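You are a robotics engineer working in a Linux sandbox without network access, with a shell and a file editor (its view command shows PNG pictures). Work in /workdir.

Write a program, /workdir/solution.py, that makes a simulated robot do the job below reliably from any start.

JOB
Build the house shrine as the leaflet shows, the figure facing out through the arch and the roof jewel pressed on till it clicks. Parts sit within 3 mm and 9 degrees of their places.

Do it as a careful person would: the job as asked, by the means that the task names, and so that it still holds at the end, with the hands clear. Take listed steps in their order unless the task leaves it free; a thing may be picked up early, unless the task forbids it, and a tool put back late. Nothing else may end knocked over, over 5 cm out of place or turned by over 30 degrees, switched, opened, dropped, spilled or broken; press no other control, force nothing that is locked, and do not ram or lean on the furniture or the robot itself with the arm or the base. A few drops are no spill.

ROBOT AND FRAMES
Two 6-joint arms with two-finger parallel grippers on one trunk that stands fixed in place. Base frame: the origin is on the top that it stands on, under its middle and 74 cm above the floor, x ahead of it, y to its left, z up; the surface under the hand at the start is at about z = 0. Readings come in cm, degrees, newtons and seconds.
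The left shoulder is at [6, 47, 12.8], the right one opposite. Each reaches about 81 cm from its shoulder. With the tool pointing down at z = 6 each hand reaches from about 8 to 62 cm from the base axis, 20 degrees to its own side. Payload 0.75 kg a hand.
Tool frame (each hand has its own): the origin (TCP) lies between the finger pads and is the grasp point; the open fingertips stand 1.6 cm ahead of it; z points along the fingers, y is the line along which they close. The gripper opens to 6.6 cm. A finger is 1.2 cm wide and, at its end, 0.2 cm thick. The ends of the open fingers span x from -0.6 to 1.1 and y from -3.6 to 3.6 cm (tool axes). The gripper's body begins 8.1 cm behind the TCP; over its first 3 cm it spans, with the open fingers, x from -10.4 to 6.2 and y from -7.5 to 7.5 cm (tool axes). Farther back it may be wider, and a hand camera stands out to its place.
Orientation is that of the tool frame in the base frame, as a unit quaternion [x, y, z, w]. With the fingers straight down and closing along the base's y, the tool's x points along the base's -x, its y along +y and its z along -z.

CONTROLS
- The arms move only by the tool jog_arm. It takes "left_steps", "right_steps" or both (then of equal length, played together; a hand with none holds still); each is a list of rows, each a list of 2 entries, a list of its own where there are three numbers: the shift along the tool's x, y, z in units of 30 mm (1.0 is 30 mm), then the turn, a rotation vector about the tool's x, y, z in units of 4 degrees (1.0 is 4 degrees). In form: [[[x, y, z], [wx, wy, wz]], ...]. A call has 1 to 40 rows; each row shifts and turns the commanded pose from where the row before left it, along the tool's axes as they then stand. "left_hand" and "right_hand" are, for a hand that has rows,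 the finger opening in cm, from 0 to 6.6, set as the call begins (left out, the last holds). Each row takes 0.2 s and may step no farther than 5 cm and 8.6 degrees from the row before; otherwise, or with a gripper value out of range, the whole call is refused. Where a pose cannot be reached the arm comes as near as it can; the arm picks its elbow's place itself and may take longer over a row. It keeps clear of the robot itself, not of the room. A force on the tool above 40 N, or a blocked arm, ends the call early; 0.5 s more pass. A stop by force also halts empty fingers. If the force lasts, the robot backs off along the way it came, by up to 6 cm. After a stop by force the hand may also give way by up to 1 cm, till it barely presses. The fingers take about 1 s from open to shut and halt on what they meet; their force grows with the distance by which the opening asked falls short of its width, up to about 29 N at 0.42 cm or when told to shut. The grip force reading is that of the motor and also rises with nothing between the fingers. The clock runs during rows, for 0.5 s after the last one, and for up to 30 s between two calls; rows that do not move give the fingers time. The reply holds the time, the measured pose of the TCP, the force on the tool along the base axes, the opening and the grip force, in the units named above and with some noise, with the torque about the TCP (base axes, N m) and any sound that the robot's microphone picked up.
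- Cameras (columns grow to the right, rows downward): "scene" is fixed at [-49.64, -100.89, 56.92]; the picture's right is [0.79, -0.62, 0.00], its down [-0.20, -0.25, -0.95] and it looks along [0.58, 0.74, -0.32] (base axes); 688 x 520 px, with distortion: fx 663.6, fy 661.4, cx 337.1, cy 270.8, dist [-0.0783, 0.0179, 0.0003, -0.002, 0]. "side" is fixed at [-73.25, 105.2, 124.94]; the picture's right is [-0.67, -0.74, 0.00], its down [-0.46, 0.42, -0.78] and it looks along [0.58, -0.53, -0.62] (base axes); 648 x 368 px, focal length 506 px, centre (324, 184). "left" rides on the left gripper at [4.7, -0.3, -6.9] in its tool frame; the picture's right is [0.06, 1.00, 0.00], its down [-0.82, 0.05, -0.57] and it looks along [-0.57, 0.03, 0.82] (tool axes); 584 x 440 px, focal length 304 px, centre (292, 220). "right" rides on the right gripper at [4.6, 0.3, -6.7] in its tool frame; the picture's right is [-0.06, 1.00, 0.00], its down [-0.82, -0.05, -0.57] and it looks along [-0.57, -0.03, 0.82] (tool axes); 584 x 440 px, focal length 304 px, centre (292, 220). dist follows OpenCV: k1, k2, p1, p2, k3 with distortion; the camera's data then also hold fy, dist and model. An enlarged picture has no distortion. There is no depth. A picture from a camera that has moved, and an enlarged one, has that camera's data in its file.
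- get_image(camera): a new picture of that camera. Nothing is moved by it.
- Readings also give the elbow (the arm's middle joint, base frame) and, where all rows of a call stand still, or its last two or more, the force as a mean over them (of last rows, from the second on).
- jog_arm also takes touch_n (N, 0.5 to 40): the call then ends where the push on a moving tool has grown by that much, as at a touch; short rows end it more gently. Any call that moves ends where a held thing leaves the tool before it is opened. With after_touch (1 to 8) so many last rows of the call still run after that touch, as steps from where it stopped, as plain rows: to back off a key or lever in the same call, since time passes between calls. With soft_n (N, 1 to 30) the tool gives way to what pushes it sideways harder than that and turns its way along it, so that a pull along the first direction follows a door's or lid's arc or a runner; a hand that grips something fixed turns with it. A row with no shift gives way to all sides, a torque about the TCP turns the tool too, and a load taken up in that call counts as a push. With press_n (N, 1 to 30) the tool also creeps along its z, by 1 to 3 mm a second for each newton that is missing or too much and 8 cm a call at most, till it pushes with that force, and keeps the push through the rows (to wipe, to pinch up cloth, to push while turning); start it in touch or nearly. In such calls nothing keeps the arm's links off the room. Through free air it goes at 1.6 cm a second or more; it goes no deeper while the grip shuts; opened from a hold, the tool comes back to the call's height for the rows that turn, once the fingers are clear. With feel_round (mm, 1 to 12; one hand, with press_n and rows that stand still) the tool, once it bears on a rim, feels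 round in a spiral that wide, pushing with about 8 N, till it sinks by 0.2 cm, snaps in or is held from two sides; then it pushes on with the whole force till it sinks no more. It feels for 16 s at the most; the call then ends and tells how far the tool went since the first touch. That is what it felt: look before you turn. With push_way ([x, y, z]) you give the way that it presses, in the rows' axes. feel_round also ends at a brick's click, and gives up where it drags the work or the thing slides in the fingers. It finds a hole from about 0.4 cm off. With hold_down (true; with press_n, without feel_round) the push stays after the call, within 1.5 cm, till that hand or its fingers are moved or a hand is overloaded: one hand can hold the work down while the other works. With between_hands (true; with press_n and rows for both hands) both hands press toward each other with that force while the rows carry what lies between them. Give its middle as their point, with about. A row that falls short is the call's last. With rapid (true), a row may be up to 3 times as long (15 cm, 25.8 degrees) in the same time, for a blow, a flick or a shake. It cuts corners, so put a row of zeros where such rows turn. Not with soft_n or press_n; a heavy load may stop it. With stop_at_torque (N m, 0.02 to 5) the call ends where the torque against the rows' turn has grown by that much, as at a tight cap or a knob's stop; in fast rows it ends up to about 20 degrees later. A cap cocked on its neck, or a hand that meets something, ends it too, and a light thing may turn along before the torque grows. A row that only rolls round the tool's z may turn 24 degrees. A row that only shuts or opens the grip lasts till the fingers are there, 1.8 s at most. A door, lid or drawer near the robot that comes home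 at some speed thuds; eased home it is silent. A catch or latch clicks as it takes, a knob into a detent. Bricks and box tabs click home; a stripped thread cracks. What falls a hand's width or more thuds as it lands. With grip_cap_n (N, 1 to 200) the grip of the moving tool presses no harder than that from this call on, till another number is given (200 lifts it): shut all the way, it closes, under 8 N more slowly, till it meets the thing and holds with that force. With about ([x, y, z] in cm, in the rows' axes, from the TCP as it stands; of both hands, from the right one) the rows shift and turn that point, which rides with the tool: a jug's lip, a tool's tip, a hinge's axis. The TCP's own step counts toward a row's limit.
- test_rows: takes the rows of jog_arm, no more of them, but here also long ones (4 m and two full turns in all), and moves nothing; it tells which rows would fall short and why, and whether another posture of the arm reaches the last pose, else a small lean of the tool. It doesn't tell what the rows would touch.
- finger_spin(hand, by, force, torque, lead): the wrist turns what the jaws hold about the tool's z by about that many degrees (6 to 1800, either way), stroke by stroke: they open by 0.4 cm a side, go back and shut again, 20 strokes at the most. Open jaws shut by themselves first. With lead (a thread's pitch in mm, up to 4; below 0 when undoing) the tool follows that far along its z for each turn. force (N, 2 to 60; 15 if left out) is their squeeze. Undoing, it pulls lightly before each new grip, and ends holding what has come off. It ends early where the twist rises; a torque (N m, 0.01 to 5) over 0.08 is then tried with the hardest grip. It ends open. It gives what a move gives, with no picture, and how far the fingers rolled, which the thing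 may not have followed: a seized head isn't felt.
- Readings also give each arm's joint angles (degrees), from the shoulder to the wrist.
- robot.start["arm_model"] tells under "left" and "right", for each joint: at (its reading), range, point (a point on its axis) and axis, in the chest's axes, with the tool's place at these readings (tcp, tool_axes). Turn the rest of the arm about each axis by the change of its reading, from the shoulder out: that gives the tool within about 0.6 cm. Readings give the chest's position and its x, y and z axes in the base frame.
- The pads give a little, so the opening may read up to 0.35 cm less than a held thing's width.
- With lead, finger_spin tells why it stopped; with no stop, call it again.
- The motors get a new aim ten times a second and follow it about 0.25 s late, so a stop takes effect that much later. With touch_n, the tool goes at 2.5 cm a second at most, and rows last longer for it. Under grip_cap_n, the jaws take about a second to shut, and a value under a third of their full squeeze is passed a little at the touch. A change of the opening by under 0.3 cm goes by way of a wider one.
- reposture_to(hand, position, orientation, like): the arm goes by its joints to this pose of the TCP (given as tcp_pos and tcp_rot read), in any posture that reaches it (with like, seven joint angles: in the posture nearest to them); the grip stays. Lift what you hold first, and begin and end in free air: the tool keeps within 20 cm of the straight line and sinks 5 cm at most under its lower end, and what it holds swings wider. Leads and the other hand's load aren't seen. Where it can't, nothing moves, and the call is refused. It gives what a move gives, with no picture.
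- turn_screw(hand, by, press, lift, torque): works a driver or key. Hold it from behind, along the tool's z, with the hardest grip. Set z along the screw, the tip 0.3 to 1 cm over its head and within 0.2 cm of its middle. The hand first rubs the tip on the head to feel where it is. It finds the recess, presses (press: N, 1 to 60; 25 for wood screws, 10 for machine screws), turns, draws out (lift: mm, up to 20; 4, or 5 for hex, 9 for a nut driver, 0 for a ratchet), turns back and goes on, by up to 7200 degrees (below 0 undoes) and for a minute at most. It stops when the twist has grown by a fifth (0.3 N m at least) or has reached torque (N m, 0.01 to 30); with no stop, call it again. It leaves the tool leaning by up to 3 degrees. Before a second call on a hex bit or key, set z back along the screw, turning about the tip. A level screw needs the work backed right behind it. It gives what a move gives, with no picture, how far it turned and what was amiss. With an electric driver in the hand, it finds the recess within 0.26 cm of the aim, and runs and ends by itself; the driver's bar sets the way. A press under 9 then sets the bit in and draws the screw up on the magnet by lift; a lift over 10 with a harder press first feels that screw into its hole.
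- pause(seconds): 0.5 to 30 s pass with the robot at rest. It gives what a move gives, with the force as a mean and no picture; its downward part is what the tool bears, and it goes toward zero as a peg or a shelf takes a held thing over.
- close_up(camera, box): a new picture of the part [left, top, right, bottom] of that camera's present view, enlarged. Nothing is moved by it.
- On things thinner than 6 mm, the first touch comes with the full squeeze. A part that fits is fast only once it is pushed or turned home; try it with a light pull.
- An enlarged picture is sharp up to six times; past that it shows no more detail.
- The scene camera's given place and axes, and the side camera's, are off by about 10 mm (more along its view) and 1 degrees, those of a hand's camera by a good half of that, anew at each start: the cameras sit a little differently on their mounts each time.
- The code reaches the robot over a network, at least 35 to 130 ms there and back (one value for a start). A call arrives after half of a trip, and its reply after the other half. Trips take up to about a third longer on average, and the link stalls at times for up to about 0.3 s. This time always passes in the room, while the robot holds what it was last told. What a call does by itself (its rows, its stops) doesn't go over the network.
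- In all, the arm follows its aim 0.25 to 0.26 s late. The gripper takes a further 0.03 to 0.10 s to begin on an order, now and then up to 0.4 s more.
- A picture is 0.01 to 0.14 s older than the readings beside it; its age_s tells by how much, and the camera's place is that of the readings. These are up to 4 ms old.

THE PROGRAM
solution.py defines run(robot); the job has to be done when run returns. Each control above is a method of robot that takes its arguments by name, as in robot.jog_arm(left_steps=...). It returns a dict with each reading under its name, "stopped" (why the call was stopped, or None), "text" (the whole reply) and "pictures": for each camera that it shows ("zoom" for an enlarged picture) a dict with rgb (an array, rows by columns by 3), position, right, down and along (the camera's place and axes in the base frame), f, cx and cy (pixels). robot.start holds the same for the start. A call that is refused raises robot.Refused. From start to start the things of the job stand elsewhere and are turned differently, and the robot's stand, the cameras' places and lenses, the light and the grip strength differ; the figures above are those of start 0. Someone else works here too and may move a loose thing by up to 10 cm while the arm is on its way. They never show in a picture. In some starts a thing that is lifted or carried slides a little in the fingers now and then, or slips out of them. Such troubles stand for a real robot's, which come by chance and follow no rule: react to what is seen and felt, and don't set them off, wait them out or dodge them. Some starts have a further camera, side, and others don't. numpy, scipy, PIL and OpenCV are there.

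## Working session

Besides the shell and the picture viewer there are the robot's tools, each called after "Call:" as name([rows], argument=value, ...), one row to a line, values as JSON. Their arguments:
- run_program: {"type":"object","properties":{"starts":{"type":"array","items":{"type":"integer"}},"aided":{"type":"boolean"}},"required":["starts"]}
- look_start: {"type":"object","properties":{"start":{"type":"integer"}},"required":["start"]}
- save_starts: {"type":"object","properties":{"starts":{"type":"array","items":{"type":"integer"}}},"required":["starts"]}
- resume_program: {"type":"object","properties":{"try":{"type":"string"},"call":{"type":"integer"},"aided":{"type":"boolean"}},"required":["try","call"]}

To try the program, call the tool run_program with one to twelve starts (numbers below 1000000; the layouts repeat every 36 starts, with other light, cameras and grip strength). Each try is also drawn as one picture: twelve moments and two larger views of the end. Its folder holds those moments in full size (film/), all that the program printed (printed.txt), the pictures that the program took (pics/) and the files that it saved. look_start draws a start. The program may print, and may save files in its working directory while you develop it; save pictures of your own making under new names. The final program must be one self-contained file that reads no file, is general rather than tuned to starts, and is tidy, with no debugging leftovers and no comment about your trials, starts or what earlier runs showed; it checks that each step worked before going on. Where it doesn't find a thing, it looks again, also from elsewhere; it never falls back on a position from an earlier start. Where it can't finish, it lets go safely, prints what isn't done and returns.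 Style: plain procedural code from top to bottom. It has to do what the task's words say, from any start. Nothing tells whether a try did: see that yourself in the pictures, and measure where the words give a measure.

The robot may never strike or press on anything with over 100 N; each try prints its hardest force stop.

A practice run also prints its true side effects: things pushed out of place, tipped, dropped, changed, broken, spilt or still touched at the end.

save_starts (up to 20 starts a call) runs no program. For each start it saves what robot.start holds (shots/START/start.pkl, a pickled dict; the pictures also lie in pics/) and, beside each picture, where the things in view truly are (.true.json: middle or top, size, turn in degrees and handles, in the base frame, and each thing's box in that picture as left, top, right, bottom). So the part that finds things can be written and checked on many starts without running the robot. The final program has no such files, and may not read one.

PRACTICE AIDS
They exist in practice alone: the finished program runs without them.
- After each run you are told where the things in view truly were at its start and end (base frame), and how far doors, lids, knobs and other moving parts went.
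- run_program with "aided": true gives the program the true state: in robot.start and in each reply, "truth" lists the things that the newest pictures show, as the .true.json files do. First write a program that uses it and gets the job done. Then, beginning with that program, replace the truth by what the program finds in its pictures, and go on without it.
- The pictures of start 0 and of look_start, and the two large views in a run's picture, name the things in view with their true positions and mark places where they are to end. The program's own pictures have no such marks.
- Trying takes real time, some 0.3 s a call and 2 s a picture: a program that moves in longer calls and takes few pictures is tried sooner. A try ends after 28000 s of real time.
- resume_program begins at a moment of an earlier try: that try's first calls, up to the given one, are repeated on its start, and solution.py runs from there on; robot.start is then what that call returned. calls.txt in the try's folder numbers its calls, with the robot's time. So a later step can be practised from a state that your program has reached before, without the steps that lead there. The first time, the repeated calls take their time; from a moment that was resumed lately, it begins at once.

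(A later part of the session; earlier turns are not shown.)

```bash
cd /workdir && cat src/d_models.py src/e_arm.py src/f_plan.py
```

```text
# ---------------------------------------------------------------- shapes of the gripper and of the kit

def fingers(gap, whole=True):
    """The fingers in the tool frame; their tapered ends alone, or with the part next to the camera."""
    pieces = []
    for s in (-1, 1):
        ends = [(x, s * (gap / 2 + y), 1.6) for x in (-0.223, 0.77) for y in (0.0, 0.165)]
        ends += [(x, s * (gap / 2 + y), -3.0) for x in (-1.787, 1.721) for y in (0.412, 2.075)]
        pieces.append(solid(ends, 'black', False))
        if whole:
            roots = [(x, s * (gap / 2 + y), z) for x0, x1, y0, y1, z in
                     ((-1.8, 1.7, 0.4, 2.1, -2.9), (-2.6, 2.45, 0.45, 2.5, -4.2), (-2.6, 2.45, 0.5, 2.9, -5.6))
                     for x in (x0, x1) for y in (y0, y1)]
            pieces.append(solid(roots, 'black', False))
    return pieces


def pit(a, b, z, x=0.0, y=0.0):
    return box(a, b, z - 0.004, z + 0.004, 'pit', x, y)


def peg(a, top, z0, z1, z2, x=0.0, y=0.0):
    return stack([(a, a, z0), (a, a, z1), (top, top, z2)], 'tan', x, y)


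def limb(a, b, radius, stuff):
    """A rod with round ends."""
    ball = unit([(i, j, k) for i in (-1, 0, 1) for j in (-1, 0, 1) for k in (-1, 0, 1) if i or j or k]) * radius
    return solid(np.r_[ball + a, ball + b], stuff, False)


def eave(i, j):
    """An upturned corner of the roof."""
    points = [(8.2, 8.2, 0.6), (8.2, 8.2, 1.45), (5, 5, 0), (5, 5, 1.65), (8.13, 5, 0), (5, 8.13, 0), (8.13, 5, 0.75), (5, 8.13, 0.75)]
    return solid(np.array(points) * (i, j, 1), 'slate', False)


DECK, PEG = 2.4, 2.7
CORNERS = [(-1, 1), (1, 1), (-1, -1), (1, -1)]
LEAF = [(1.35, 1.27), (2.54, 3.9), (2.78, 6.1), (2.36, 7.9), (1.5, 9.3), (0.07, 11.2)]
PANEL = [(3.7, 0), (3.95, 0.25), (3.95, 11.55), (3.7, 11.8)]
SHAPES = dict(
    base=[box(7.5, 9.8, 0, 1.15, 'black'), box(7.1, 9.4, 1.15, DECK, 'red'), pit(1.03, 0.28, DECK, 0, 5.7), peg(0.47, 0.33, DECK, 3.1, 3.3, 0, PEG)]
    + [pit(0.53, 0.53, DECK, 4.5 * i, 3 + 4.5 * j) for i, j in CORNERS]
    + [turned([(r, DECK - 0.004), (r, DECK + 0.004)], 'pit', x, -6.9) for r, x in ((1.25, -5), (1.35, 0), (1.25, 5))],
    halo=[solid([(i * a * share, j * b, z) for a, z in LEAF for share, b in ((1, 0.15), (0.55, 0.21)) for i, j in CORNERS], 'gold', False),
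          box(1.28, 0.32, 1, 1.27, 'gold'), stack([(0.88, 0.13, 0), (0.98, 0.23, 0.1), (0.98, 0.23, 1)], 'gold')],
    lotus=[turned([(1.8, 0), (1.8, 0.3)], 'gold'), turned([(1.8, 0.3), (2.2, 0.84), (2.11, 1.7)], 'gold', creases=True), peg(0.39, 0.27, 1.7, 2.38, 2.6)],
    figure=[turned(profile, 'robe', squash=0.8) for profile in (
        [(1.6, 0), (1.4, 2)], [(1.4, 2), (1.55, 3.9), (1.43, 5.03), (0.82, 5.66)], [(0.85, 5.6), (0.89, 6.37), (0.68, 7.02), (0.2, 7.43)])]
    + [box(0.14, 0.1, 0.55, 3.3, 'gold', 0, -1.25, False), turned([(0.15, 5.7), (0.44, 6.0), (0.44, 6.57), (0.15, 6.92)], 'tan', 0, -0.53, 0.75)]
    + [limb(a, (1.35 * s, -0.82, 3.36), 0.37, 'robe') for s in (-1, 1) for a in ((1.2 * s, -0.32, 4.7), (0, -1.46, 3.88))],
    post=[box(0.2875, 0.2875, 1, 13, 'red', 0.6125 * i, 0.6125 * j) for i, j in CORNERS]
    + [box(0.5, 0.5, 1, 13, 'red'), peg(0.35, 0.15, 13, 13.55, 14), peg(0.48, 0.36, 1, 0.25, 0)],
    plain=[sheet(PANEL, 0.25, 'brown')], lattice=[sheet(PANEL, 0.25, 'tan')],
    arch=[solid([(s * x, y, z) for x, z in PANEL + [(2.75, 0), (2.75, 11.8)] for y in (-0.25, 0.25)], 'gold') for s in (-1, 1)]
    + [box(2.75, 0.25, 0, 0.85, 'gold'), box(2.75, 0.25, 10.3, 11.8, 'gold')],
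    bowl=[turned([(1.19, 0), (1.29, 0.1), (1.29, 0.8)], 'brown'), turned([(1.46, 2.796), (1.46, 2.804)], 'black'),
          turned([(1.29, 0.8), (1.9, 1.3), (2.0, 1.7), (2.0, 2.6), (1.91, 2.8)], 'brown')],
    candlestick=[turned([(1.11, 0), (1.19, 0.08), (1.19, 0.87), (0.59, 1.28)], 'brown'), turned([(0.59, 1.28), (0.59, 3.55)], 'brown'),
                 turned([(0.59, 2.97), (0.78, 3.29), (0.59, 3.55)], 'brown'), turned([(0.59, 3.55), (0.99, 4.09), (0.99, 4.34)], 'brown'),
                 turned([(0.49, 4.34), (0.49, 6.19), (0.1, 6.4)], 'red')],
    lid=[turned([(1.3, 0), (1.4, 0.1), (1.4, 0.62)], 'gold'), turned([(1.9, 0.62), (1.9, 0.89), (1.34, 1.38), (0.62, 1.7)], 'gold'),
         turned([(0.62, 1.7), (0.62, 2.63), (0.29, 2.91)], 'gold')],
    ceiling=[stack([(5.6, 5.6, 0), (6.2, 6.2, 0.6), (6.2, 6.2, 1)], 'red'), peg(1.5, 1.3, 1, 2.15, 2.4)]
    + [pit(0.4, 0.4, z, 4.5 * i, 4.5 * j) for i, j in CORNERS for z in (0, 1)],
    roof=[stack([(a, b, 0), (a, b, 0.72), (min(a, 4.7), min(b, 4.7), 1.8)], 'slate', creases=False) for a, b in ((8.13, 5), (5, 8.13))]
    + [stack([(4.7, 4.7, 1.8), (1.68, 1.68, 3.8)], 'slate', creases=False), box(1.68, 1.68, 3.8, 5.12, 'gold'),
       turned([(0.26, 5.12), (0.26, 5.85), (0.16, 6.0)], 'gold')] + [eave(i, j) for i, j in CORNERS],
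    jewel=[turned([(0.8, 0), (0.8, 0.3)], 'gold'), turned([(0.8, 0.3), (1.05, 0.8), (1.14, 1.4), (1.0, 2.0), (0.5, 2.6), (0.07, 3.3)], 'gold')],
    rack=[box(4.63, 10.76, 0, 1.8, 'tan')], holder=[box(9.85, 2.9, 0, 2, 'tan')], leaflet=[box(0.05, 21.07, 0, 30.1, 'paper')])

# Rough solids for keeping clear: half width, half depth, bottom, top, corner radius.
BLOCKS = dict(
    base=[(7.5, 9.8, 0, DECK, 0)], halo=[(2.75, 0.35, 1, 8.5, 0), (1.4, 0.35, 0, 11.2, 0)], lotus=[(2.2, 2.2, 0, 1.7, 2.2), (0.4, 0.4, 0, 2.6, 0)],
    figure=[(1.7, 1.5, 0, 5.6, 1.2), (0.9, 0.9, 0, 7.4, 0.9)], post=[(0.9, 0.9, 1, 13, 0), (0.4, 0.4, 0, 14, 0)],
    plain=[(3.95, 0.25, 0, 11.8, 0)], lattice=[(3.95, 0.25, 0, 11.8, 0)], arch=[(3.95, 0.25, 0, 11.8, 0)],
    bowl=[(2, 2, 0, 2.8, 2)], candlestick=[(1.2, 1.2, 0, 1.2, 1.2), (1, 1, 0, 4.4, 1), (0.5, 0.5, 0, 6.4, 0.5)],
    lid=[(1.9, 1.9, 0, 1.4, 1.9), (0.65, 0.65, 0, 3, 0.65)], ceiling=[(6.2, 6.2, 0, 1, 0), (1.5, 1.5, 0, 2.4, 0)],
    roof=[(8.2, 8.2, 0, 1.5, 0), (4, 4, 0, 3, 0), (1.7, 1.7, 0, 5.1, 0), (0.3, 0.3, 0, 6, 0.3)], jewel=[(1.15, 1.15, 0, 3.3, 1.15)],
    rack=[(4.7, 10.8, 0, 1.8, 0)], holder=[(9.9, 2.9, 0, 2, 0)], leaflet=[(0.3, 21.2, 0, 30.2, 0)])

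# How the parts stand in the rack, in the holder and on the base.
STORED = dict(
    rack={'halo': flat(0, -8.92, 1), 'plain': flat(0, -4.38, 0.6), 'lattice 1': flat(0, 0.03, 0.6), 'arch': flat(0, 4.43, 0.6),
          'lattice 2': flat(0, 8.84, 0.6)},
    holder={'post %d' % (n + 1): flat(5 * n - 7.5, 0, 1) for n in range(4)}, base={})


# ---------------------------------------------------------------- moving the arms and taking pictures

NOMINAL = {h: SHOULDER[h].copy() for h in SIDE}
BAND = np.array([0.15, 0.7, 0.3, 0.12, 0.2, 0.12])  # degrees by which friction makes each joint lag
WIDE = 6.6
DETAIL = 30.0  # pixels to a cm in enlarged pictures
ARM = {h: dict(offset=np.zeros(6), skew=np.eye(4), held=None, white=None) for h in SIDE}
LINK = dict(robot=None, reply=None, clicks=0)


class Trouble(Exception):
    """A step did not go as planned."""


def other(h):
    return 'right' if h == 'left' else 'left'


def read_pose(reply, h):
    return pose(reply[h + '_tcp_pos'], Rotation.from_quat(reply[h + '_tcp_rot']).as_matrix())


def take_in(reply):
    LINK['clicks'] += reply is not LINK['reply'] and 'click' in reply.get('text', '')
    LINK['reply'] = reply
    for h, arm in ARM.items():
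        arm['q'] = inverse(h, moved(read_pose(reply, h), SHOULDER[h] - NOMINAL[h])) + arm['offset']
        arm['gap'] = reply[h + '_finger_gap']
        arm['tool'] = forward(h, arm['q'])


def connect(robot):
    LINK['robot'] = robot
    take_in(robot.start)
    for h, arm in ARM.items():
        picture = robot.start['pictures'][h]
        axes = Rotation.from_matrix(np.c_[picture['right'], picture['down'], picture['along']]).as_matrix()
        arm['mount'] = inv(arm['tool']) @ pose(picture['position'], axes)
        arm['lens'] = dict(f=picture['f'], c=np.array([picture['cx'], picture['cy']]), size=np.array(picture['rgb'].shape[1::-1]))
        arm['command'] = arm['q'].copy()


def play(h, commands, rest=2, **options):
    """Play joint commands as rows, then rest for some rows."""
    arm, path = ARM[h], [ARM[h]['command']]
    for q in commands:
        step = between(forward(h, path[-1]), forward(h, q))
        path += list(np.linspace(path[-1], q, 2 + int(max(norm(step[:3]) / 4.6, np.degrees(norm(step[3:])) / 7.9)))[1:])
    poses = [forward(h, q - arm['offset']) for q in path]
    steps = [inv(a) @ b for a, b in zip(poses, poses[1:])] + [np.eye(4)] * rest
    rows = [[(s[:3, 3] / 3).tolist(), (np.degrees(to_vec(s[:3, :3])) / 4).tolist()] for s in steps]
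    for first in range(0, len(rows), 40):
        take_in(LINK['robot'].jog_arm(**{h + '_steps': rows[first:first + 40]}, **options))
        arm['command'] = arm['q'].copy() if LINK['reply']['stopped'] else path[min(first + 40, len(path) - 1)]
        if LINK['reply']['stopped']:
            raise Trouble('the %s arm was stopped: %s' % (h, LINK['reply']['stopped']))


def led(h, path):
    """Commands for a path that run ahead of it by each joint's friction."""
    arm = ARM[h]
    lead, commands = np.clip(arm['command'] - arm['q'], -BAND, BAND), []
    for a, b in zip([arm['q']] + list(path), path):
        lead = np.clip(lead + 4 * (b - a), -BAND, BAND)
        commands.append(b + lead)
    return commands


def paced(h, path, pace):
    """The rows of a path of joint angles, speeding up and slowing down gently; pace is the share of full speed."""
    path = np.array(path)
    fine = np.concatenate([np.linspace(a, b, 2 + int(np.abs(b - a).max() / 3))[:-1] for a, b in zip(path, path[1:])] + [path[-1:]])
    poses = [forward(h, q) for q in fine]
    steps = np.array([between(a, b) for a, b in zip(poses, poses[1:])])
    cost = np.max([np.linalg.norm(steps[:, :3], axis=1) / 4.0, np.degrees(np.linalg.norm(steps[:, 3:], axis=1)) / 7.2,
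                   np.abs(np.diff(fine, axis=0)).max(1) / 9], axis=0) / pace
    along = np.r_[0, np.cumsum(cost)]
    count = int(np.ceil(along[-1])) + 2
    speed = np.minimum(np.minimum(np.arange(1, count + 1), np.arange(count, 0, -1)) / 3, 1)
    at = np.cumsum(speed) / speed.sum() * along[-1]
    return list(np.array([np.interp(at, along, joint) for joint in fine.T]).T)


def follow(h, legs, rest=2, pace=1.0):
    """Run through legs of joint angles in free air, one after another. Where the arm comes to rest corrects the account of its command."""
    arm, rows = ARM[h], []
    for leg in legs:
        rows += paced(h, [rows[-1] if rows else arm['q']] + list(leg), pace)
    play(h, led(h, rows) + rows[-1:] * 2, max(rest - 1, 0))
    arm['command'] = arm['command'] + 0.35 * (arm['q'] - arm['command'])


def straight(h, A, B):
    """Joint angles along the straight way from one tool pose to another."""
    step = between(A, B)
    count = 1 + int(max(norm(step[:3]), np.degrees(norm(step[3:])) / 3))
    return [inverse(h, nudge(A, step * (i + 1) / count)) for i in range(count)]


def set_gap(h, gap, rest=4):
    play(h, [], rest, **{h + '_hand': float(gap)})


def whiteness(image):
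    """The colour of the grey table."""
    a = image[::3, ::3].reshape(-1, 3).astype(np.float32)
    grey = (np.ptp(a, axis=1) < 0.3 * a.mean(1)) & (a.mean(1) > 70) & (a.mean(1) < 200)
    return np.median(a[grey], axis=0) if grey.sum() > 500 else np.float32(COLOURS['table'])


def camera(h, q=None):
    arm = ARM[h]
    return dict(arm['lens'], T=(arm['tool'] if q is None else forward(h, q)) @ arm['mount'])


def look(h, points=None):
    """A picture of the hand's camera, enlarged round the points if there are any."""
    arm, picture = ARM[h], None
    if points is not None:
        size, far = arm['lens']['size'], norm(np.mean(points, axis=0) - camera(h)['T'][:3, 3])
        uv = np.clip(project(camera(h), points), 0, size)
        half = size * max(np.max((np.ptp(uv, axis=0) + 16) / size), arm['lens']['f'] / (DETAIL * far), 0.2) / 2
        if half[0] < 0.46 * size[0]:
            middle = np.clip((uv.min(0) + uv.max(0)) / 2, half, size - half)
            box_ = [int(round(v)) for v in np.r_[middle - half, middle + half]]
            picture = LINK['robot'].close_up(camera=h, box=box_)['pictures']['zoom']
    if picture is None:
        picture = LINK['robot'].get_image(camera=h)['pictures'][h]
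    image = picture['rgb']
    return dict(camera(h), f=picture['f'], c=np.array([picture['cx'], picture['cy']]), img=image, layers={}, arm=h,
                read=arm['q'] - arm['offset'], gap=arm['gap'], hand=[(fingers(arm['gap']), arm['tool'])], partner=ARM[other(h)]['q'].copy(),
                white=whiteness(image) if arm['white'] is None else arm['white'])


# ---------------------------------------------------------------- keeping clear of things

THINGS = {}
ROOM = dict(floor=15.0, wall=52.0)
DICE = np.random.default_rng(1)
FINGER_BALLS = [(x, y, z, r) for xs, y, z, r in (
    ((-0.1, 0.65), 0.13, 1.47, 0.13), ((-0.25, 0.27, 0.75), 0.33, 0.7, 0.26), ((-0.45, 0.75), 0.58, -0.3, 0.42), ((-0.7, 0.8), 0.85, -1.5, 0.6),
    ((-1, 1), 1.25, -3, 0.85), ((-1.5, 1.4), 1.5, -4.7, 1.15), ((-1.3, 1.3), 2.0, -6.8, 1.5)) for x in xs]
BODY_BALLS = [(0, y, -10, 2.3) for y in (-5.6, -2.8, 0, 2.8, 5.6)] + [
    (4.9, 0, -7.8, 1.8), (3.5, 0, -10.5, 2.5), (-4, 0, -12, 2.8), (-7.8, 0, -12.5, 3.4), (0, 0, -13.5, 3.8), (0, 0, -17, 3.4), (0, 0, -20.5, 3.6)]
FIXED_BALLS = np.array([(-max(z - 10, 0) * 0.4, 0, z, 5.5 if z < 13 else 3.5) for z in range(3, 70, 5)]
                       + [(*SHOULDER[h][:2], z, r) for h in SIDE for z, r in ((-4, 12), (5, 7.5))])


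def kind_of(name):
    return name.split()[0]


def block_corners(kind):
    return np.array([(i * a, j * b, z) for a, b, z0, z1, _ in BLOCKS[kind] for i, j in CORNERS for z in (z0, z1)])


def frame_points(kind):
    """Points along the edges of a kind's rough solids."""
    points = []
    for a, b, z0, z1, r in BLOCKS[kind]:
        grid = np.stack(np.meshgrid(*[np.linspace(-1, 1, 2 + int(n / 0.7)) for n in (a, b, (z1 - z0) / 2)]), -1).reshape(-1, 3)
        grid = grid[np.sum(np.abs(grid) == 1, axis=1) > 1]
        across = unit(grid[:, :2]) if r else grid[:, :2]
        points.append(np.c_[across * (a, b), z0 + (grid[:, 2] + 1) * (z1 - z0) / 2])
    return np.concatenate(points)


FRAMES = {kind: frame_points(kind) for kind in BLOCKS}


def hand_balls(gap, held=None):
    """Balls (x, y, z, radius) round the gripper and what it holds, in the tool frame."""
    balls = np.array([(x, s * (gap / 2 + y), z, r) for x, y, z, r in FINGER_BALLS for s in (-1, 1)] + BODY_BALLS)
    if held:
        points = apply(held[1], FRAMES[kind_of(held[0])])
        balls = np.r_[balls, np.c_[points, np.zeros(len(points))]]
    return balls


def arm_balls(h, q, hand):
    """The balls of the hand and of the links, in the base frame."""
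    T, _, points = chain(h, q)
    share = np.linspace(0, 1, 7)[:, None]
    upper, fore = points[1] + share * (points[2] - points[1]), points[2] + share[1:-1] * (points[3] - points[2])
    return np.c_[apply(T, hand[:, :3]), hand[:, 3]], np.r_[np.c_[upper, np.full(7, 4.8)], np.c_[fore, (4.2, 4, 3.4, 3.2, 3.2)]]


def obstacles(h, skip=(), things=None, partner=True):
    """What an arm has to avoid: rounded boxes, and balls."""
    frames, sizes = [pose((0, 0, 50))], [(0, 0, 0, 0)]
    for name, T in (THINGS if things is None else things).items():
        if name not in skip:
            for a, b, z0, z1, r in BLOCKS[kind_of(name)]:
                frames.append(inv(T @ pose((0, 0, (z0 + z1) / 2))))
                sizes.append((a, b, (z1 - z0) / 2, r))
    balls = [FIXED_BALLS]
    if partner:
        mate = ARM[other(h)]
        balls += arm_balls(other(h), mate['q'], hand_balls(mate['gap'], mate['held']))
    return dict(frames=np.array(frames), sizes=np.array(sizes), balls=np.concatenate(balls))


def box_distance(points, space):
    """The distance of each point from the nearest rounded box."""
    local = np.abs(points @ space['frames'][:, :3, :3].transpose(0, 2, 1) + space['frames'][:, None, :3, 3])
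    sizes = space['sizes'][:, None]
    side = local[..., :2] - sizes[..., :2] + sizes[..., 3:]
    side = np.linalg.norm(np.maximum(side, 0), axis=2) + np.minimum(side.max(2), 0) - sizes[..., 3]
    up = local[..., 2] - sizes[..., 2]
    return (np.hypot(np.maximum(side, 0), np.maximum(up, 0)) + np.minimum(np.maximum(side, up), 0)).min(0)


def ball_distance(a, b):
    return (cdist(a[:, :3], b[:, :3]) - a[:, 3:] - b[:, 3]).min()


def clearance(h, q, hand, space):
    """The room left round an arm, and its height over what may stand on the table unseen (cm)."""
    front, links = arm_balls(h, q, hand)
    balls = np.r_[front, links[7:]]
    height = balls[:, 2] - balls[:, 3]
    room = min(np.min(box_distance(balls[:, :3], space) - balls[:, 3]), ball_distance(balls, space['balls']),
               ball_distance(front, links[:9]), np.min(ROOM['wall'] - balls[:, 0] - balls[:, 3]), height[balls[:, 3] > 1].min())
    return np.array([room, np.min(height - np.maximum(ROOM['floor'], np.minimum(np.abs(balls[:, 1]) - 48, 15)))])


def route(h, goal, margin=2.0):
    """Legs of joint angles that take an arm to the goal with room to spare, or None."""
    arm, space = ARM[h], obstacles(h)
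    hand, nodes = hand_balls(arm['gap'], arm['held']), [arm['q'], goal]
    ends = [clearance(h, q, hand, space) - 0.2 for q in nodes]

    def roomy(q):
        need = np.min([room + np.abs(q - end).max() * np.array([0.08, 0.2]) for room, end in zip(ends, nodes)], axis=0)
        return np.all(clearance(h, q, hand, space) > np.minimum(need, margin))

    def free(i, j):
        count = 2 + int(np.sum(np.abs(nodes[i] - nodes[j]) * (1, 1, 0.8, 0.5, 0.5, 0.2)) / 2.2)
        return all(roomy(q) for q in DICE.permutation(np.linspace(nodes[i], nodes[j], count + 1)[1:-1]))

    known = {}
    for extra in (0, 40, 120, 240):
        for n in range(extra):
            if n % 3:
                share = np.clip(DICE.uniform(-0.3, 1.3), 0, 1)
                q = nodes[0] + share * (goal - nodes[0]) + DICE.normal((0, -8, -3, 0, 0, 0), (12, 12, 14, 15, 18, 15)) * (0.7 + extra / 200)
            else:
                q = inverse(h, moved(forward(h, nodes[n % 2]), DICE.normal((0, 0, 1), 0.55) * DICE.uniform(2, 14)))
            q = np.clip(q, LOWEST, HIGHEST)
            if roomy(q):
                nodes.append(q)
        scaled = np.array(nodes) * (1, 1, 0.8, 0.6, 0.6, 0.5)
        cost = cdist(scaled, scaled) + 12
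        for (i, j), fine in known.items():
            cost[i, j] = cost[j, i] = cost[i, j] if fine else 0
        for _ in range(150):
            total, before = dijkstra(cost, indices=0, return_predecessors=True)
            if np.isinf(total[1]):
                break
            way = [1]
            while way[0]:
                way.insert(0, before[way[0]])
            for i, j in zip(way, way[1:]):
                if (i, j) not in known:
                    known[i, j] = known[j, i] = free(i, j)
                if not known[i, j]:
                    cost[i, j] = cost[j, i] = 0
                    break
            else:
                return [[nodes[i]] for i in way[1:]]
    return None


def go(h, goal, rest=2, then=()):
    """Take an arm round all obstacles to the goal, and on through further legs."""
    legs = route(h, goal)
    if legs is None:
        raise Trouble('no free way for the %s arm' % h)
    follow(h, legs + list(then), rest, 0.8 if ARM[h]['held'] else 1.0)


def park(h):
    home = inverse(h, pose((22, 33 * SIDE[h], 28), aim(-35 * SIDE[h])))
    if np.abs(home - ARM[h]['q']).max() > 5:
        go(h, home, 0)


def hidden_share(eye, points, space, more_balls):
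    """How many of the points a box or a ball hides from the eye."""
    frames, sizes = space['frames'], space['sizes']
    half = sizes[:, None, :3] - sizes[:, None, 3:] * (0.15, 0.15, 0)
    start = points @ frames[:, :3, :3].transpose(0, 2, 1) + frames[:, None, :3, 3]
    way = (eye - points) @ frames[:, :3, :3].transpose(0, 2, 1) + 1e-9
    near, far = (-np.sign(way) * half - start) / way, (np.sign(way) * half - start) / way
    hidden = ((near.max(2) < far.min(2)) & (near.max(2) > 0.01) & (near.max(2) < 1)).any(0)
    balls, way = np.r_[space['balls'], more_balls], eye - points
    arms = balls[:, None, :3] - points
    t = np.clip(np.sum(arms * way, axis=2) / np.sum(way * way, axis=1), 0, 1)
    return np.mean(hidden | (np.linalg.norm(arms - t[..., None] * way, axis=2) < balls[:, 3:]).any(0))


def vantages(h, points, far=(24, 38), rise=(25, 65), skip=(), unlike=(), spare=None):
    """Joint angles from which the hand's camera sees the points, the best first; unlike holds eyes to differ from."""
    arm, space, sight = ARM[h], obstacles(h), obstacles(h, skip)
    hand, centre, found = hand_balls(arm['gap'], arm['held']), np.mean(points, axis=0), []
    if spare is not None:
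        space['balls'] = np.r_[space['balls'], spare]
    for _ in range(2500):
        back = turn_z(DICE.uniform(-np.pi, np.pi)) @ turn_y(-np.radians(DICE.uniform(*rise)))
        R = back @ turn_y(-np.pi / 2) @ turn_z(DICE.uniform(-np.pi, np.pi)) @ turn_z(np.pi / 2) @ turn_y(DICE.uniform(0, 0.4)) @ turn_z(-np.pi / 2)
        eye = centre + back[:, 0] * DICE.uniform(*far)
        T = pose(eye, R) @ inv(arm['mount'])
        q = inverse(h, T)
        if slack(q) < 2 or abs(q[3]) > 100 or clearance(h, q, hand, space).min() < 2.5:
            continue
        uv = project(camera(h, q), points)
        outside = np.mean(np.any((uv < 10) | (uv > arm['lens']['size'] - 10), axis=1))
        hidden = hidden_share(eye, points, sight, np.c_[apply(T, hand[:28, :3]), hand[:28, 3] * 1.3])
        if hidden + outside > 0.7:
            continue
        alike = max([0] + [(unit(eye - centre) @ unit(e - centre)) ** 2 for e in unlike])
        found.append((5 * (hidden + outside) + 3 * alike + np.abs(q - arm['q']).max() / 100, len(found), q))
        if len(found) == 120:
            break
    return [q for cost, _, q in sorted(found)]


def face(h, points, **wishes):
    """Move a hand to where its camera sees the points, if it can."""
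    for q in vantages(h, points, **wishes)[:4]:
        legs = route(h, q)
        if legs:
            follow(h, legs, 3)
            return True
    return False
```

```bash
cd /workdir && cat src/g_find.py src/h_learn.py
```

```text
# ---------------------------------------------------------------- finding things

CELL = 0.5
GRID_X, GRID_Y, GRID_Z = np.arange(-12, 80, CELL), np.arange(-68, 76, CELL), np.arange(CELL / 2, 15, CELL)
GROUND = np.stack(np.meshgrid(GRID_X, GRID_Y, [0.5], indexing='ij'), -1)[:, :, 0]
LEANING = pose(R=rot('y', 29))
# The turns at which each kind is sought.
TURNS = dict(base=range(0, 360, 10), leaflet=range(-12, 13, 3), rack=range(0, 360, 6), holder=range(0, 180, 6),
             roof=range(0, 90, 10), ceiling=range(0, 90, 10))
# The turns that look much alike from afar, and are told apart from near.
SPINS = dict(base=(0, 180), rack=(0, 180), holder=(0, 180), figure=range(0, 360, 20), lotus=range(0, 90, 12), roof=range(0, 90, 10))
SEEN = set()
LARGE = ['leaflet', 'rack', 'holder', 'roof', 'ceiling']
SMALL = ['figure', 'candlestick 1', 'candlestick 2', 'bowl', 'lotus', 'lid', 'jewel']


def known(but=()):
    return [(SHAPES[kind_of(name)], T) for name, T in THINGS.items() if name not in but]


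def usable(view, scene=()):
    """Where the picture shows neither the fingers nor the other arm nor the scene's things."""
    mask = np.ones(view['img'].shape[:2], np.float32)
    for model, T in view['hand'] + list(scene):
        for piece in model:
            points = apply(T, piece['points'])
            if np.max((points - view['T'][:3, 3]) @ view['T'][:3, 2]) > 3:
                hull = cv2.convexHull(np.clip(project(view, points), -2e4, 2e4).astype(np.int32))
                cv2.fillConvexPoly(mask, hull, 0)
                cv2.polylines(mask, [hull], True, 0, 7)
    balls = np.concatenate(arm_balls(other(view['arm']), view['partner'], hand_balls(WIDE)) + (FIXED_BALLS,))
    depth = (balls[:, :3] - view['T'][:3, 3]) @ view['T'][:3, 2]
    for ball, far in zip(balls, depth):
        if far > ball[3] + 3:
            cv2.circle(mask, [int(v) for v in project(view, ball[:3])], int(ball[3] * view['f'] / far) + 2, 0, -1)
    return mask


def volume(views, scene=(), heights=GRID_Z):
    """For each cell over the table the mean of the tints that the views show there, and how well the table is seen."""
    total = np.zeros((len(heights), len(GRID_X), len(GRID_Y), 4), np.float32)
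    seen = np.zeros(total.shape[:3], np.float32)
    for view in views:
        mask, R = usable(view, scene), view['T'][:3, :3]
        image = tints(view, 1.0) * mask[..., None]
        lens = np.array([[view['f'], 0, view['c'][0] - 0.5], [0, view['f'], view['c'][1] - 0.5], [0, 0, 1]]) @ R.T
        depth = np.float32((GROUND - view['T'][:3, 3]) @ R[:, 2])
        for k, z in enumerate(heights):
            warp = lens @ np.c_[(0, CELL, 0), (CELL, 0, 0), (GRID_X[0], GRID_Y[0], z) - view['T'][:3, 3]]
            far = depth + np.float32((z - 0.5) * R[2, 2])
            weight = (far > 5) * (45 / np.maximum(far, 45)) ** 3
            how = dict(dsize=depth.shape[::-1], flags=cv2.INTER_LINEAR | cv2.WARP_INVERSE_MAP)
            total[k] += cv2.warpPerspective(image, warp, **how) * weight[..., None]
            seen[k] += cv2.warpPerspective(mask, warp, **how) * weight
    return np.moveaxis(total / (seen[..., None] + 0.3), 3, 0).copy(), seen[0]


def whole(name, but=()):
    """The model of a thing together with all that stands in it."""
    return SHAPES[kind_of(name)] + joined((SHAPES[kind_of(part)], T) for part, T in STORED.get(name, {}).items() if part not in but)


def probes(name):
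    """Points on a thing's surface and points beside it, each with a tint and a weight."""
    if name == 'leaflet':
        inner = apply(LEANING, list(product([0], range(-20, 21, 4), (0.5, 1.5))) + list(product([0], (-20.3, 20.3), range(1, 12))))
        outer = np.r_[list(product((-1, -2), range(-20, 21, 4), [0])), apply(LEANING, list(product([0], (-22.3, 22.3), range(1, 12))))]
        return np.r_[inner, outer], np.full(88, 3), np.repeat((1, -1), 44) / 44
    model, found = whole(name), []
    corners = np.concatenate([piece['points'] for piece in model])
    centre, size = (corners.min(0) + corners.max(0)) / 2, norm(np.ptp(corners, axis=0))
    pixels = np.random.default_rng(0).uniform(-0.5, 0.5, (500, 2)) * size
    for azimuth in range(20, 360, 45):
        back = rot('z', azimuth) @ rot('y', -40)
        view = dict(T=pose(centre + back[:, 0] * 200, back @ rot('y', -90)), f=200.0, c=np.zeros(2))
        depth, owner, stuff, normal = cast(view, pixels, [(model, np.eye(4))])
        points = view['T'][:3, 3] + rays(view, pixels) * depth[:, None]
        found.append(np.c_[points, normal, KINDS[stuff]][owner == 0])
    found = np.concatenate(found)
    points, tint, weights = [], [], []
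    for t in range(3):
        alike = found[(found[:, 6] == t) & (found[:, 2] < GRID_Z[-1])]
        sides = alike[np.abs(alike[:, 5]) < 0.9]
        for part, depth, sign in ((alike, -0.2, 1), (sides, 1.1, -0.8)):
            part = part[::1 + len(part) // 70]
            points.append(part[:, :3] + depth * (part[:, 3:6] if sign > 0 else unit(part[:, 3:6] * (1, 1, 0))))
            tint += [t] * len(part)
            weights += [sign * np.sqrt(len(alike) / len(found)) / max(len(part), 1)] * len(part)
    return np.concatenate(points), tint, weights


def peaks(cells, name, allowed=True):
    """The likeliest upright place of a thing in a volume, with its score."""
    points, tint, weights = probes(name)
    pad = 48
    cells = np.pad(cells, ((0, 0), (0, 0), (pad, pad), (pad, pad)))
    best, best_yaw = np.full(GROUND.shape[:2], -1, np.float32), np.zeros(GROUND.shape[:2])
    for yaw in TURNS.get(name, [0]):
        at = np.round(points @ rot('z', yaw).T / CELL + (pad, pad, -0.5)).astype(int)
        score = np.zeros_like(best)
        for (i, j, k), t, weight in zip(np.clip(at, 0, (2 * pad, 2 * pad, len(GRID_Z) - 1)), tint, weights):
            score += np.float32(weight) * cells[t, k, i:i + len(GRID_X), j:j + len(GRID_Y)]
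        best_yaw[score > best] = yaw
        best = np.maximum(best, score)
    i, j = np.unravel_index(np.where(allowed, best, -1).argmax(), best.shape)
    return float(best[i, j]), flat(GRID_X[i], GRID_Y[j], 0, best_yaw[i, j])


def free_ground(but=()):
    """The cells of the table within reach that nothing known stands on."""
    cells, space = GROUND.reshape(-1, 3), obstacles('left', but, partner=False)
    near = np.min([np.linalg.norm(cells - SHOULDER[h], axis=1) for h in SIDE], axis=0)
    free = (box_distance(cells, space) > 1) & (near < 70) & (near > 16) & (np.hypot(cells[:, 0], cells[:, 1]) > 8)
    if 'leaflet' in THINGS:
        local = apply(inv(THINGS['leaflet']), cells)
        free &= ((local[:, 0] < 0) | (np.abs(local[:, 1]) > 21)) & (cells[:, 0] < ROOM['wall'])
    return (free & (cells[:, 0] > 2) & (np.abs(cells[:, 1]) < 56)).reshape(GROUND.shape[:2])


def put(name, T):
    """Note where a thing is, with all that stands in it."""
    THINGS[name] = T
    for part, inside in STORED.get(name, {}).items():
        THINGS[part] = T @ inside


def forget(name):
    for part in [name] + list(STORED.get(name, {})):
        THINGS.pop(part, None)


def bounds(name, T, margin=0.0):
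    """The corners of a box round a thing and all that stands in it."""
    points = np.concatenate([block_corners(kind_of(name))] + [
        apply(inside, block_corners(kind_of(part))) for part, inside in STORED.get(name, {}).items()])
    low, high = points.min(0) - (margin, margin, 0), np.minimum(points.max(0), 25 if name != 'leaflet' else (25, 25, 12)) + margin
    return apply(T, list(product(*zip(low, high))))


def watch(points, zoom=True, **wishes):
    """A picture of the points by whichever free hand gets a view of them, or None."""
    hands = sorted((h for h in SIDE if not ARM[h]['held']), key=lambda h: norm(np.mean(points, axis=0) - SHOULDER[h]))
    for h, make_way in product(hands, (False, True)):
        if make_way and not ARM[other(h)]['held']:
            park(other(h))
        if face(h, points, **wishes):
            return look(h, points if zoom else None)
    return None


def cover(views, times, interest):
    """Add views till the table has been seen so many times wherever it is of interest."""
    interest = interest * free_ground()
    for _ in range(8):
        need = interest * np.clip(1 - volume(views, known(), [1.0])[1] / times, 0, 1)
        need = need * cv2.GaussianBlur(need, (0, 0), 5 / CELL)
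        if need.max() < 0.2:
            break
        target = GROUND[np.unravel_index(need.argmax(), need.shape)]
        near = np.linalg.norm(GROUND - target, axis=2) < 12
        points = GROUND[near & (need > 0.2 * need.max())]
        eyes = [v['T'][:3, 3] for v in views[-3:]]
        view = watch(points[::1 + len(points) // 30], False, far=(30, 44), rise=(45, 85), unlike=eyes)
        views += [view] if view else []
        interest = np.where(near, interest * 0.8, interest)


def examine(name, T):
    """Look from near at what may be the thing. Gives the pictures, and its pose if it is."""
    kind, views, points, family = kind_of(name), [], bounds(name, T, 1.0), [name] + list(STORED.get(name, {}))
    size = norm(np.ptp(points, axis=0))
    for rise in ((50, 75), (30, 55), (30, 70))[:3 if kind == 'figure' else 2]:
        view = watch(points, far=(18 + 0.5 * size, 30 + 0.6 * size), rise=rise, skip=family, unlike=[v['T'][:3, 3] for v in views])
        views += [view] if view else []
    if not views:
        return views, None
    doubt = spread((0.6, 0.6, 0.1), (0.3, 0.3, 3))
    found = recognise(views, whole(name), T, doubt, SPINS.get(kind, [0]), known(family))
    print('  examined', name, np.round(found['T'][:3, 3], 2), round(yaw_of(found['T']), 1), len(views), 'share %.2f suits %.2f' % (found['share'], found['suits']))
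    return views, found['T'] if found['share'] > 0.5 + 0.05 * (name in SMALL) and found['suits'] > dict(leaflet=-1, roof=0.2).get(kind, 0.3) else None


def seek(names, views, near=None):
    """Find things on the table, round a place if one is given; their likeliest places are examined from near."""
    interest = np.ones(GROUND.shape[:2]) if near is None else np.exp(-(np.linalg.norm(GROUND - near, axis=2) / 20) ** 4)
    refused = []
    for attempt in range(6):
        missing = [name for name in names if name not in THINGS]
        if not missing:
            break
        ROOM['floor'] = min(max(bounds(name, np.eye(4))[:, 2].max() for name in missing + [n for n in SMALL if n not in SEEN]), 25)
        cover(views, 2 + attempt, interest if attempt < 3 else np.ones_like(interest))
        cells, _ = volume(views, known())
        for name in missing:
            allowed = free_ground() & (interest > 0.3 * (attempt < 3))
            for kind, place in refused:
                allowed &= (kind != kind_of(name)) | (np.linalg.norm(GROUND - place, axis=2) > 2)
            score, T = peaks(cells, name, allowed)
            print(name, 'peak %.2f' % score, T[:2, 3], LINK['reply']['time_s'], len(views))
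            if score > 0.12:
                closer, found = examine(name, T @ LEANING if name == 'leaflet' else T)
                views += closer
                if found is None:
                    refused.append((kind_of(name), T[:3, 3]))
                else:
                    put(name, found)
                    SEEN.add(name)
                    if name == 'leaflet':
                        ROOM['wall'] = found[0, 3] + 17
    ROOM['floor'] = 2.0
    missing = [name for name in names if name not in THINGS]
    if missing:
        raise Trouble('not found: ' + ', '.join(missing))


# ---------------------------------------------------------------- calibrating the arms on the base

def fit_mount(h, view):
    """Find how the camera sits on the gripper from where it sees the fingers."""
    arm = ARM[h]
    model = [solid(apply(inv(arm['mount']), piece['points']), 'black', False) for piece in fingers(arm['gap'], False)]
    views = [dict(v, T=np.eye(4), img=v['img'][:int(0.6 * len(v['img']))], layers={}, hand=[]) for v in view]
    found = body(model, np.eye(4), spread((0.4, 0.4, 0.8), 0.5))
    search(views, found)
    fit(views, [found])
    if found['share'] > 0.5:
        arm['mount'] = arm['mount'] @ inv(found['T'])


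def refreshed(view):
    """The view as the present calibration places it."""
    h = view['arm']
    tool = forward(h, view['read'] + ARM[h]['offset'])
    return dict(view, T=tool @ ARM[h]['mount'], hand=[(view['hand'][0][0], tool)], white=ARM[h]['white'])


def calibrate(views, mounts):
    """Adjust joint offsets, mounts and the base's place till all sightings of the base agree."""
    sigma = np.r_[np.tile(np.r_[1.5, 1.5, 1.5, 4, 4, 4, [0.08] * 3, [0.005] * 3, [0.12] * 3], 2), 50, 50, 5]
    for _ in range(6):
        x = np.concatenate([np.r_[ARM[h]['offset'], between(mounts[h], ARM[h]['mount']), SHOULDER[h] - NOMINAL[h]] for h in SIDE] + [np.zeros(3)])
        H, g = np.diag(sigma ** -2.0), -x / sigma ** 2
        for view in views:
            if 'sighting' in view:
                h = view['arm']
                tool, axes, points = chain(h, view['read'] + ARM[h]['offset'])
                eye = tool @ ARM[h]['mount']
                seen, R = eye @ view['sighting'], tool[:3, :3]
                J, first = np.zeros((6, 33)), 15 * (h == 'right')
                J[:, first:first + 6] = np.radians(np.vstack([np.cross(axes, seen[:3, 3] - points).T, axes.T]))
                J[:3, first + 6:first + 15] = np.c_[R, np.cross(R.T, seen[:3, 3] - eye[:3, 3]).T, np.eye(3)]
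                J[3:, first + 9:first + 12] = R
                J[[0, 1, 5], [30, 31, 32]] = -1
                miss, W = between(seen, THINGS['base']), np.linalg.inv(spread((0.06, 0.06, 0.08), (0.25, 0.25, 0.12)))
                W = W / (1 + np.sqrt(miss @ W @ miss) / 5)
                H, g = H + J.T @ W @ J, g + J.T @ W @ miss
        step = np.linalg.solve(H, g)
        for h, part in zip(SIDE, (step[:15], step[15:30])):
            ARM[h]['offset'] = ARM[h]['offset'] + part[:6]
            ARM[h]['command'] = ARM[h]['command'] + part[:6]
            ARM[h]['mount'] = nudge(ARM[h]['mount'], part[6:12])
            SHOULDER[h] += part[12:]
        THINGS['base'] = nudge(THINGS['base'], np.r_[step[30:32], 0, 0, 0, step[32]])
    take_in(LINK['reply'])


def sight_base(view, guesses, doubt):
    """Note in the view where it shows the base, as seen from the camera."""
    found = max((locate([view], SHAPES['base'], guess, doubt) for guess in guesses), key=lambda b: b['share'])
    T = found['T']
    shown = np.mean(np.all(np.abs(project(view, apply(T, block_corners('base'))) / view['img'].shape[1::-1] - 0.5) < 0.5, axis=1))
    if found['share'] > 0.72 and shown > 0.7:
        view['sighting'] = inv(view['T']) @ T
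        return T
    return None


def first_sight(view):
    """Search a single view for the base."""
    _, T = peaks(volume([view])[0], 'base')
    return sight_base(view, [T @ flat(0, 0, 0, yaw) for yaw in (0, 180)], spread(1.3, 4.0))


def around(x, y, z=0.0, size=8.0):
    return np.array([(x + i * size, y + j * size, z) for i, j in CORNERS])


def learn_arms():
    """Find the base, and calibrate both arms and cameras on it. Gives the views taken."""
    views, mounts = [], {h: ARM[h]['mount'] for h in SIDE}
    park('right')
    for h in SIDE:
        own, eyes = [], []
        for attempt in range(14):
            sighted = sum('sighting' in v for v in own)
            if sighted == 7:
                break
            points = apply(THINGS['base'], block_corners('base')) if 'base' in THINGS else around(28, 2, 0, 12)
            face(h, points, far=(30, 44), rise=(32, 80), unlike=eyes, skip=['base'])
            own.append(look(h))
            eyes.append(own[-1]['T'][:3, 3])
            ARM[h]['white'] = np.median([whiteness(v['img']) for v in own], axis=0).astype(np.float32)
            if attempt == 1:
                fit_mount(h, own)
                mounts[h] = ARM[h]['mount']
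            own[-1] = refreshed(own[-1])
            T = sight_base(own[-1], [THINGS['base']], spread(1.3, 2.5)) if sighted > 1 else first_sight(own[-1])
            if T is not None:
                THINGS.setdefault('base', flat(T[0, 3], T[1, 3], 0, yaw_of(T)))
                calibrate(views + own, mounts)
        if sum('sighting' in v for v in own) < 4:
            raise Trouble('the %s camera does not find the base' % h)
        views += own
        park(h)
    return [refreshed(v) for v in views]
```

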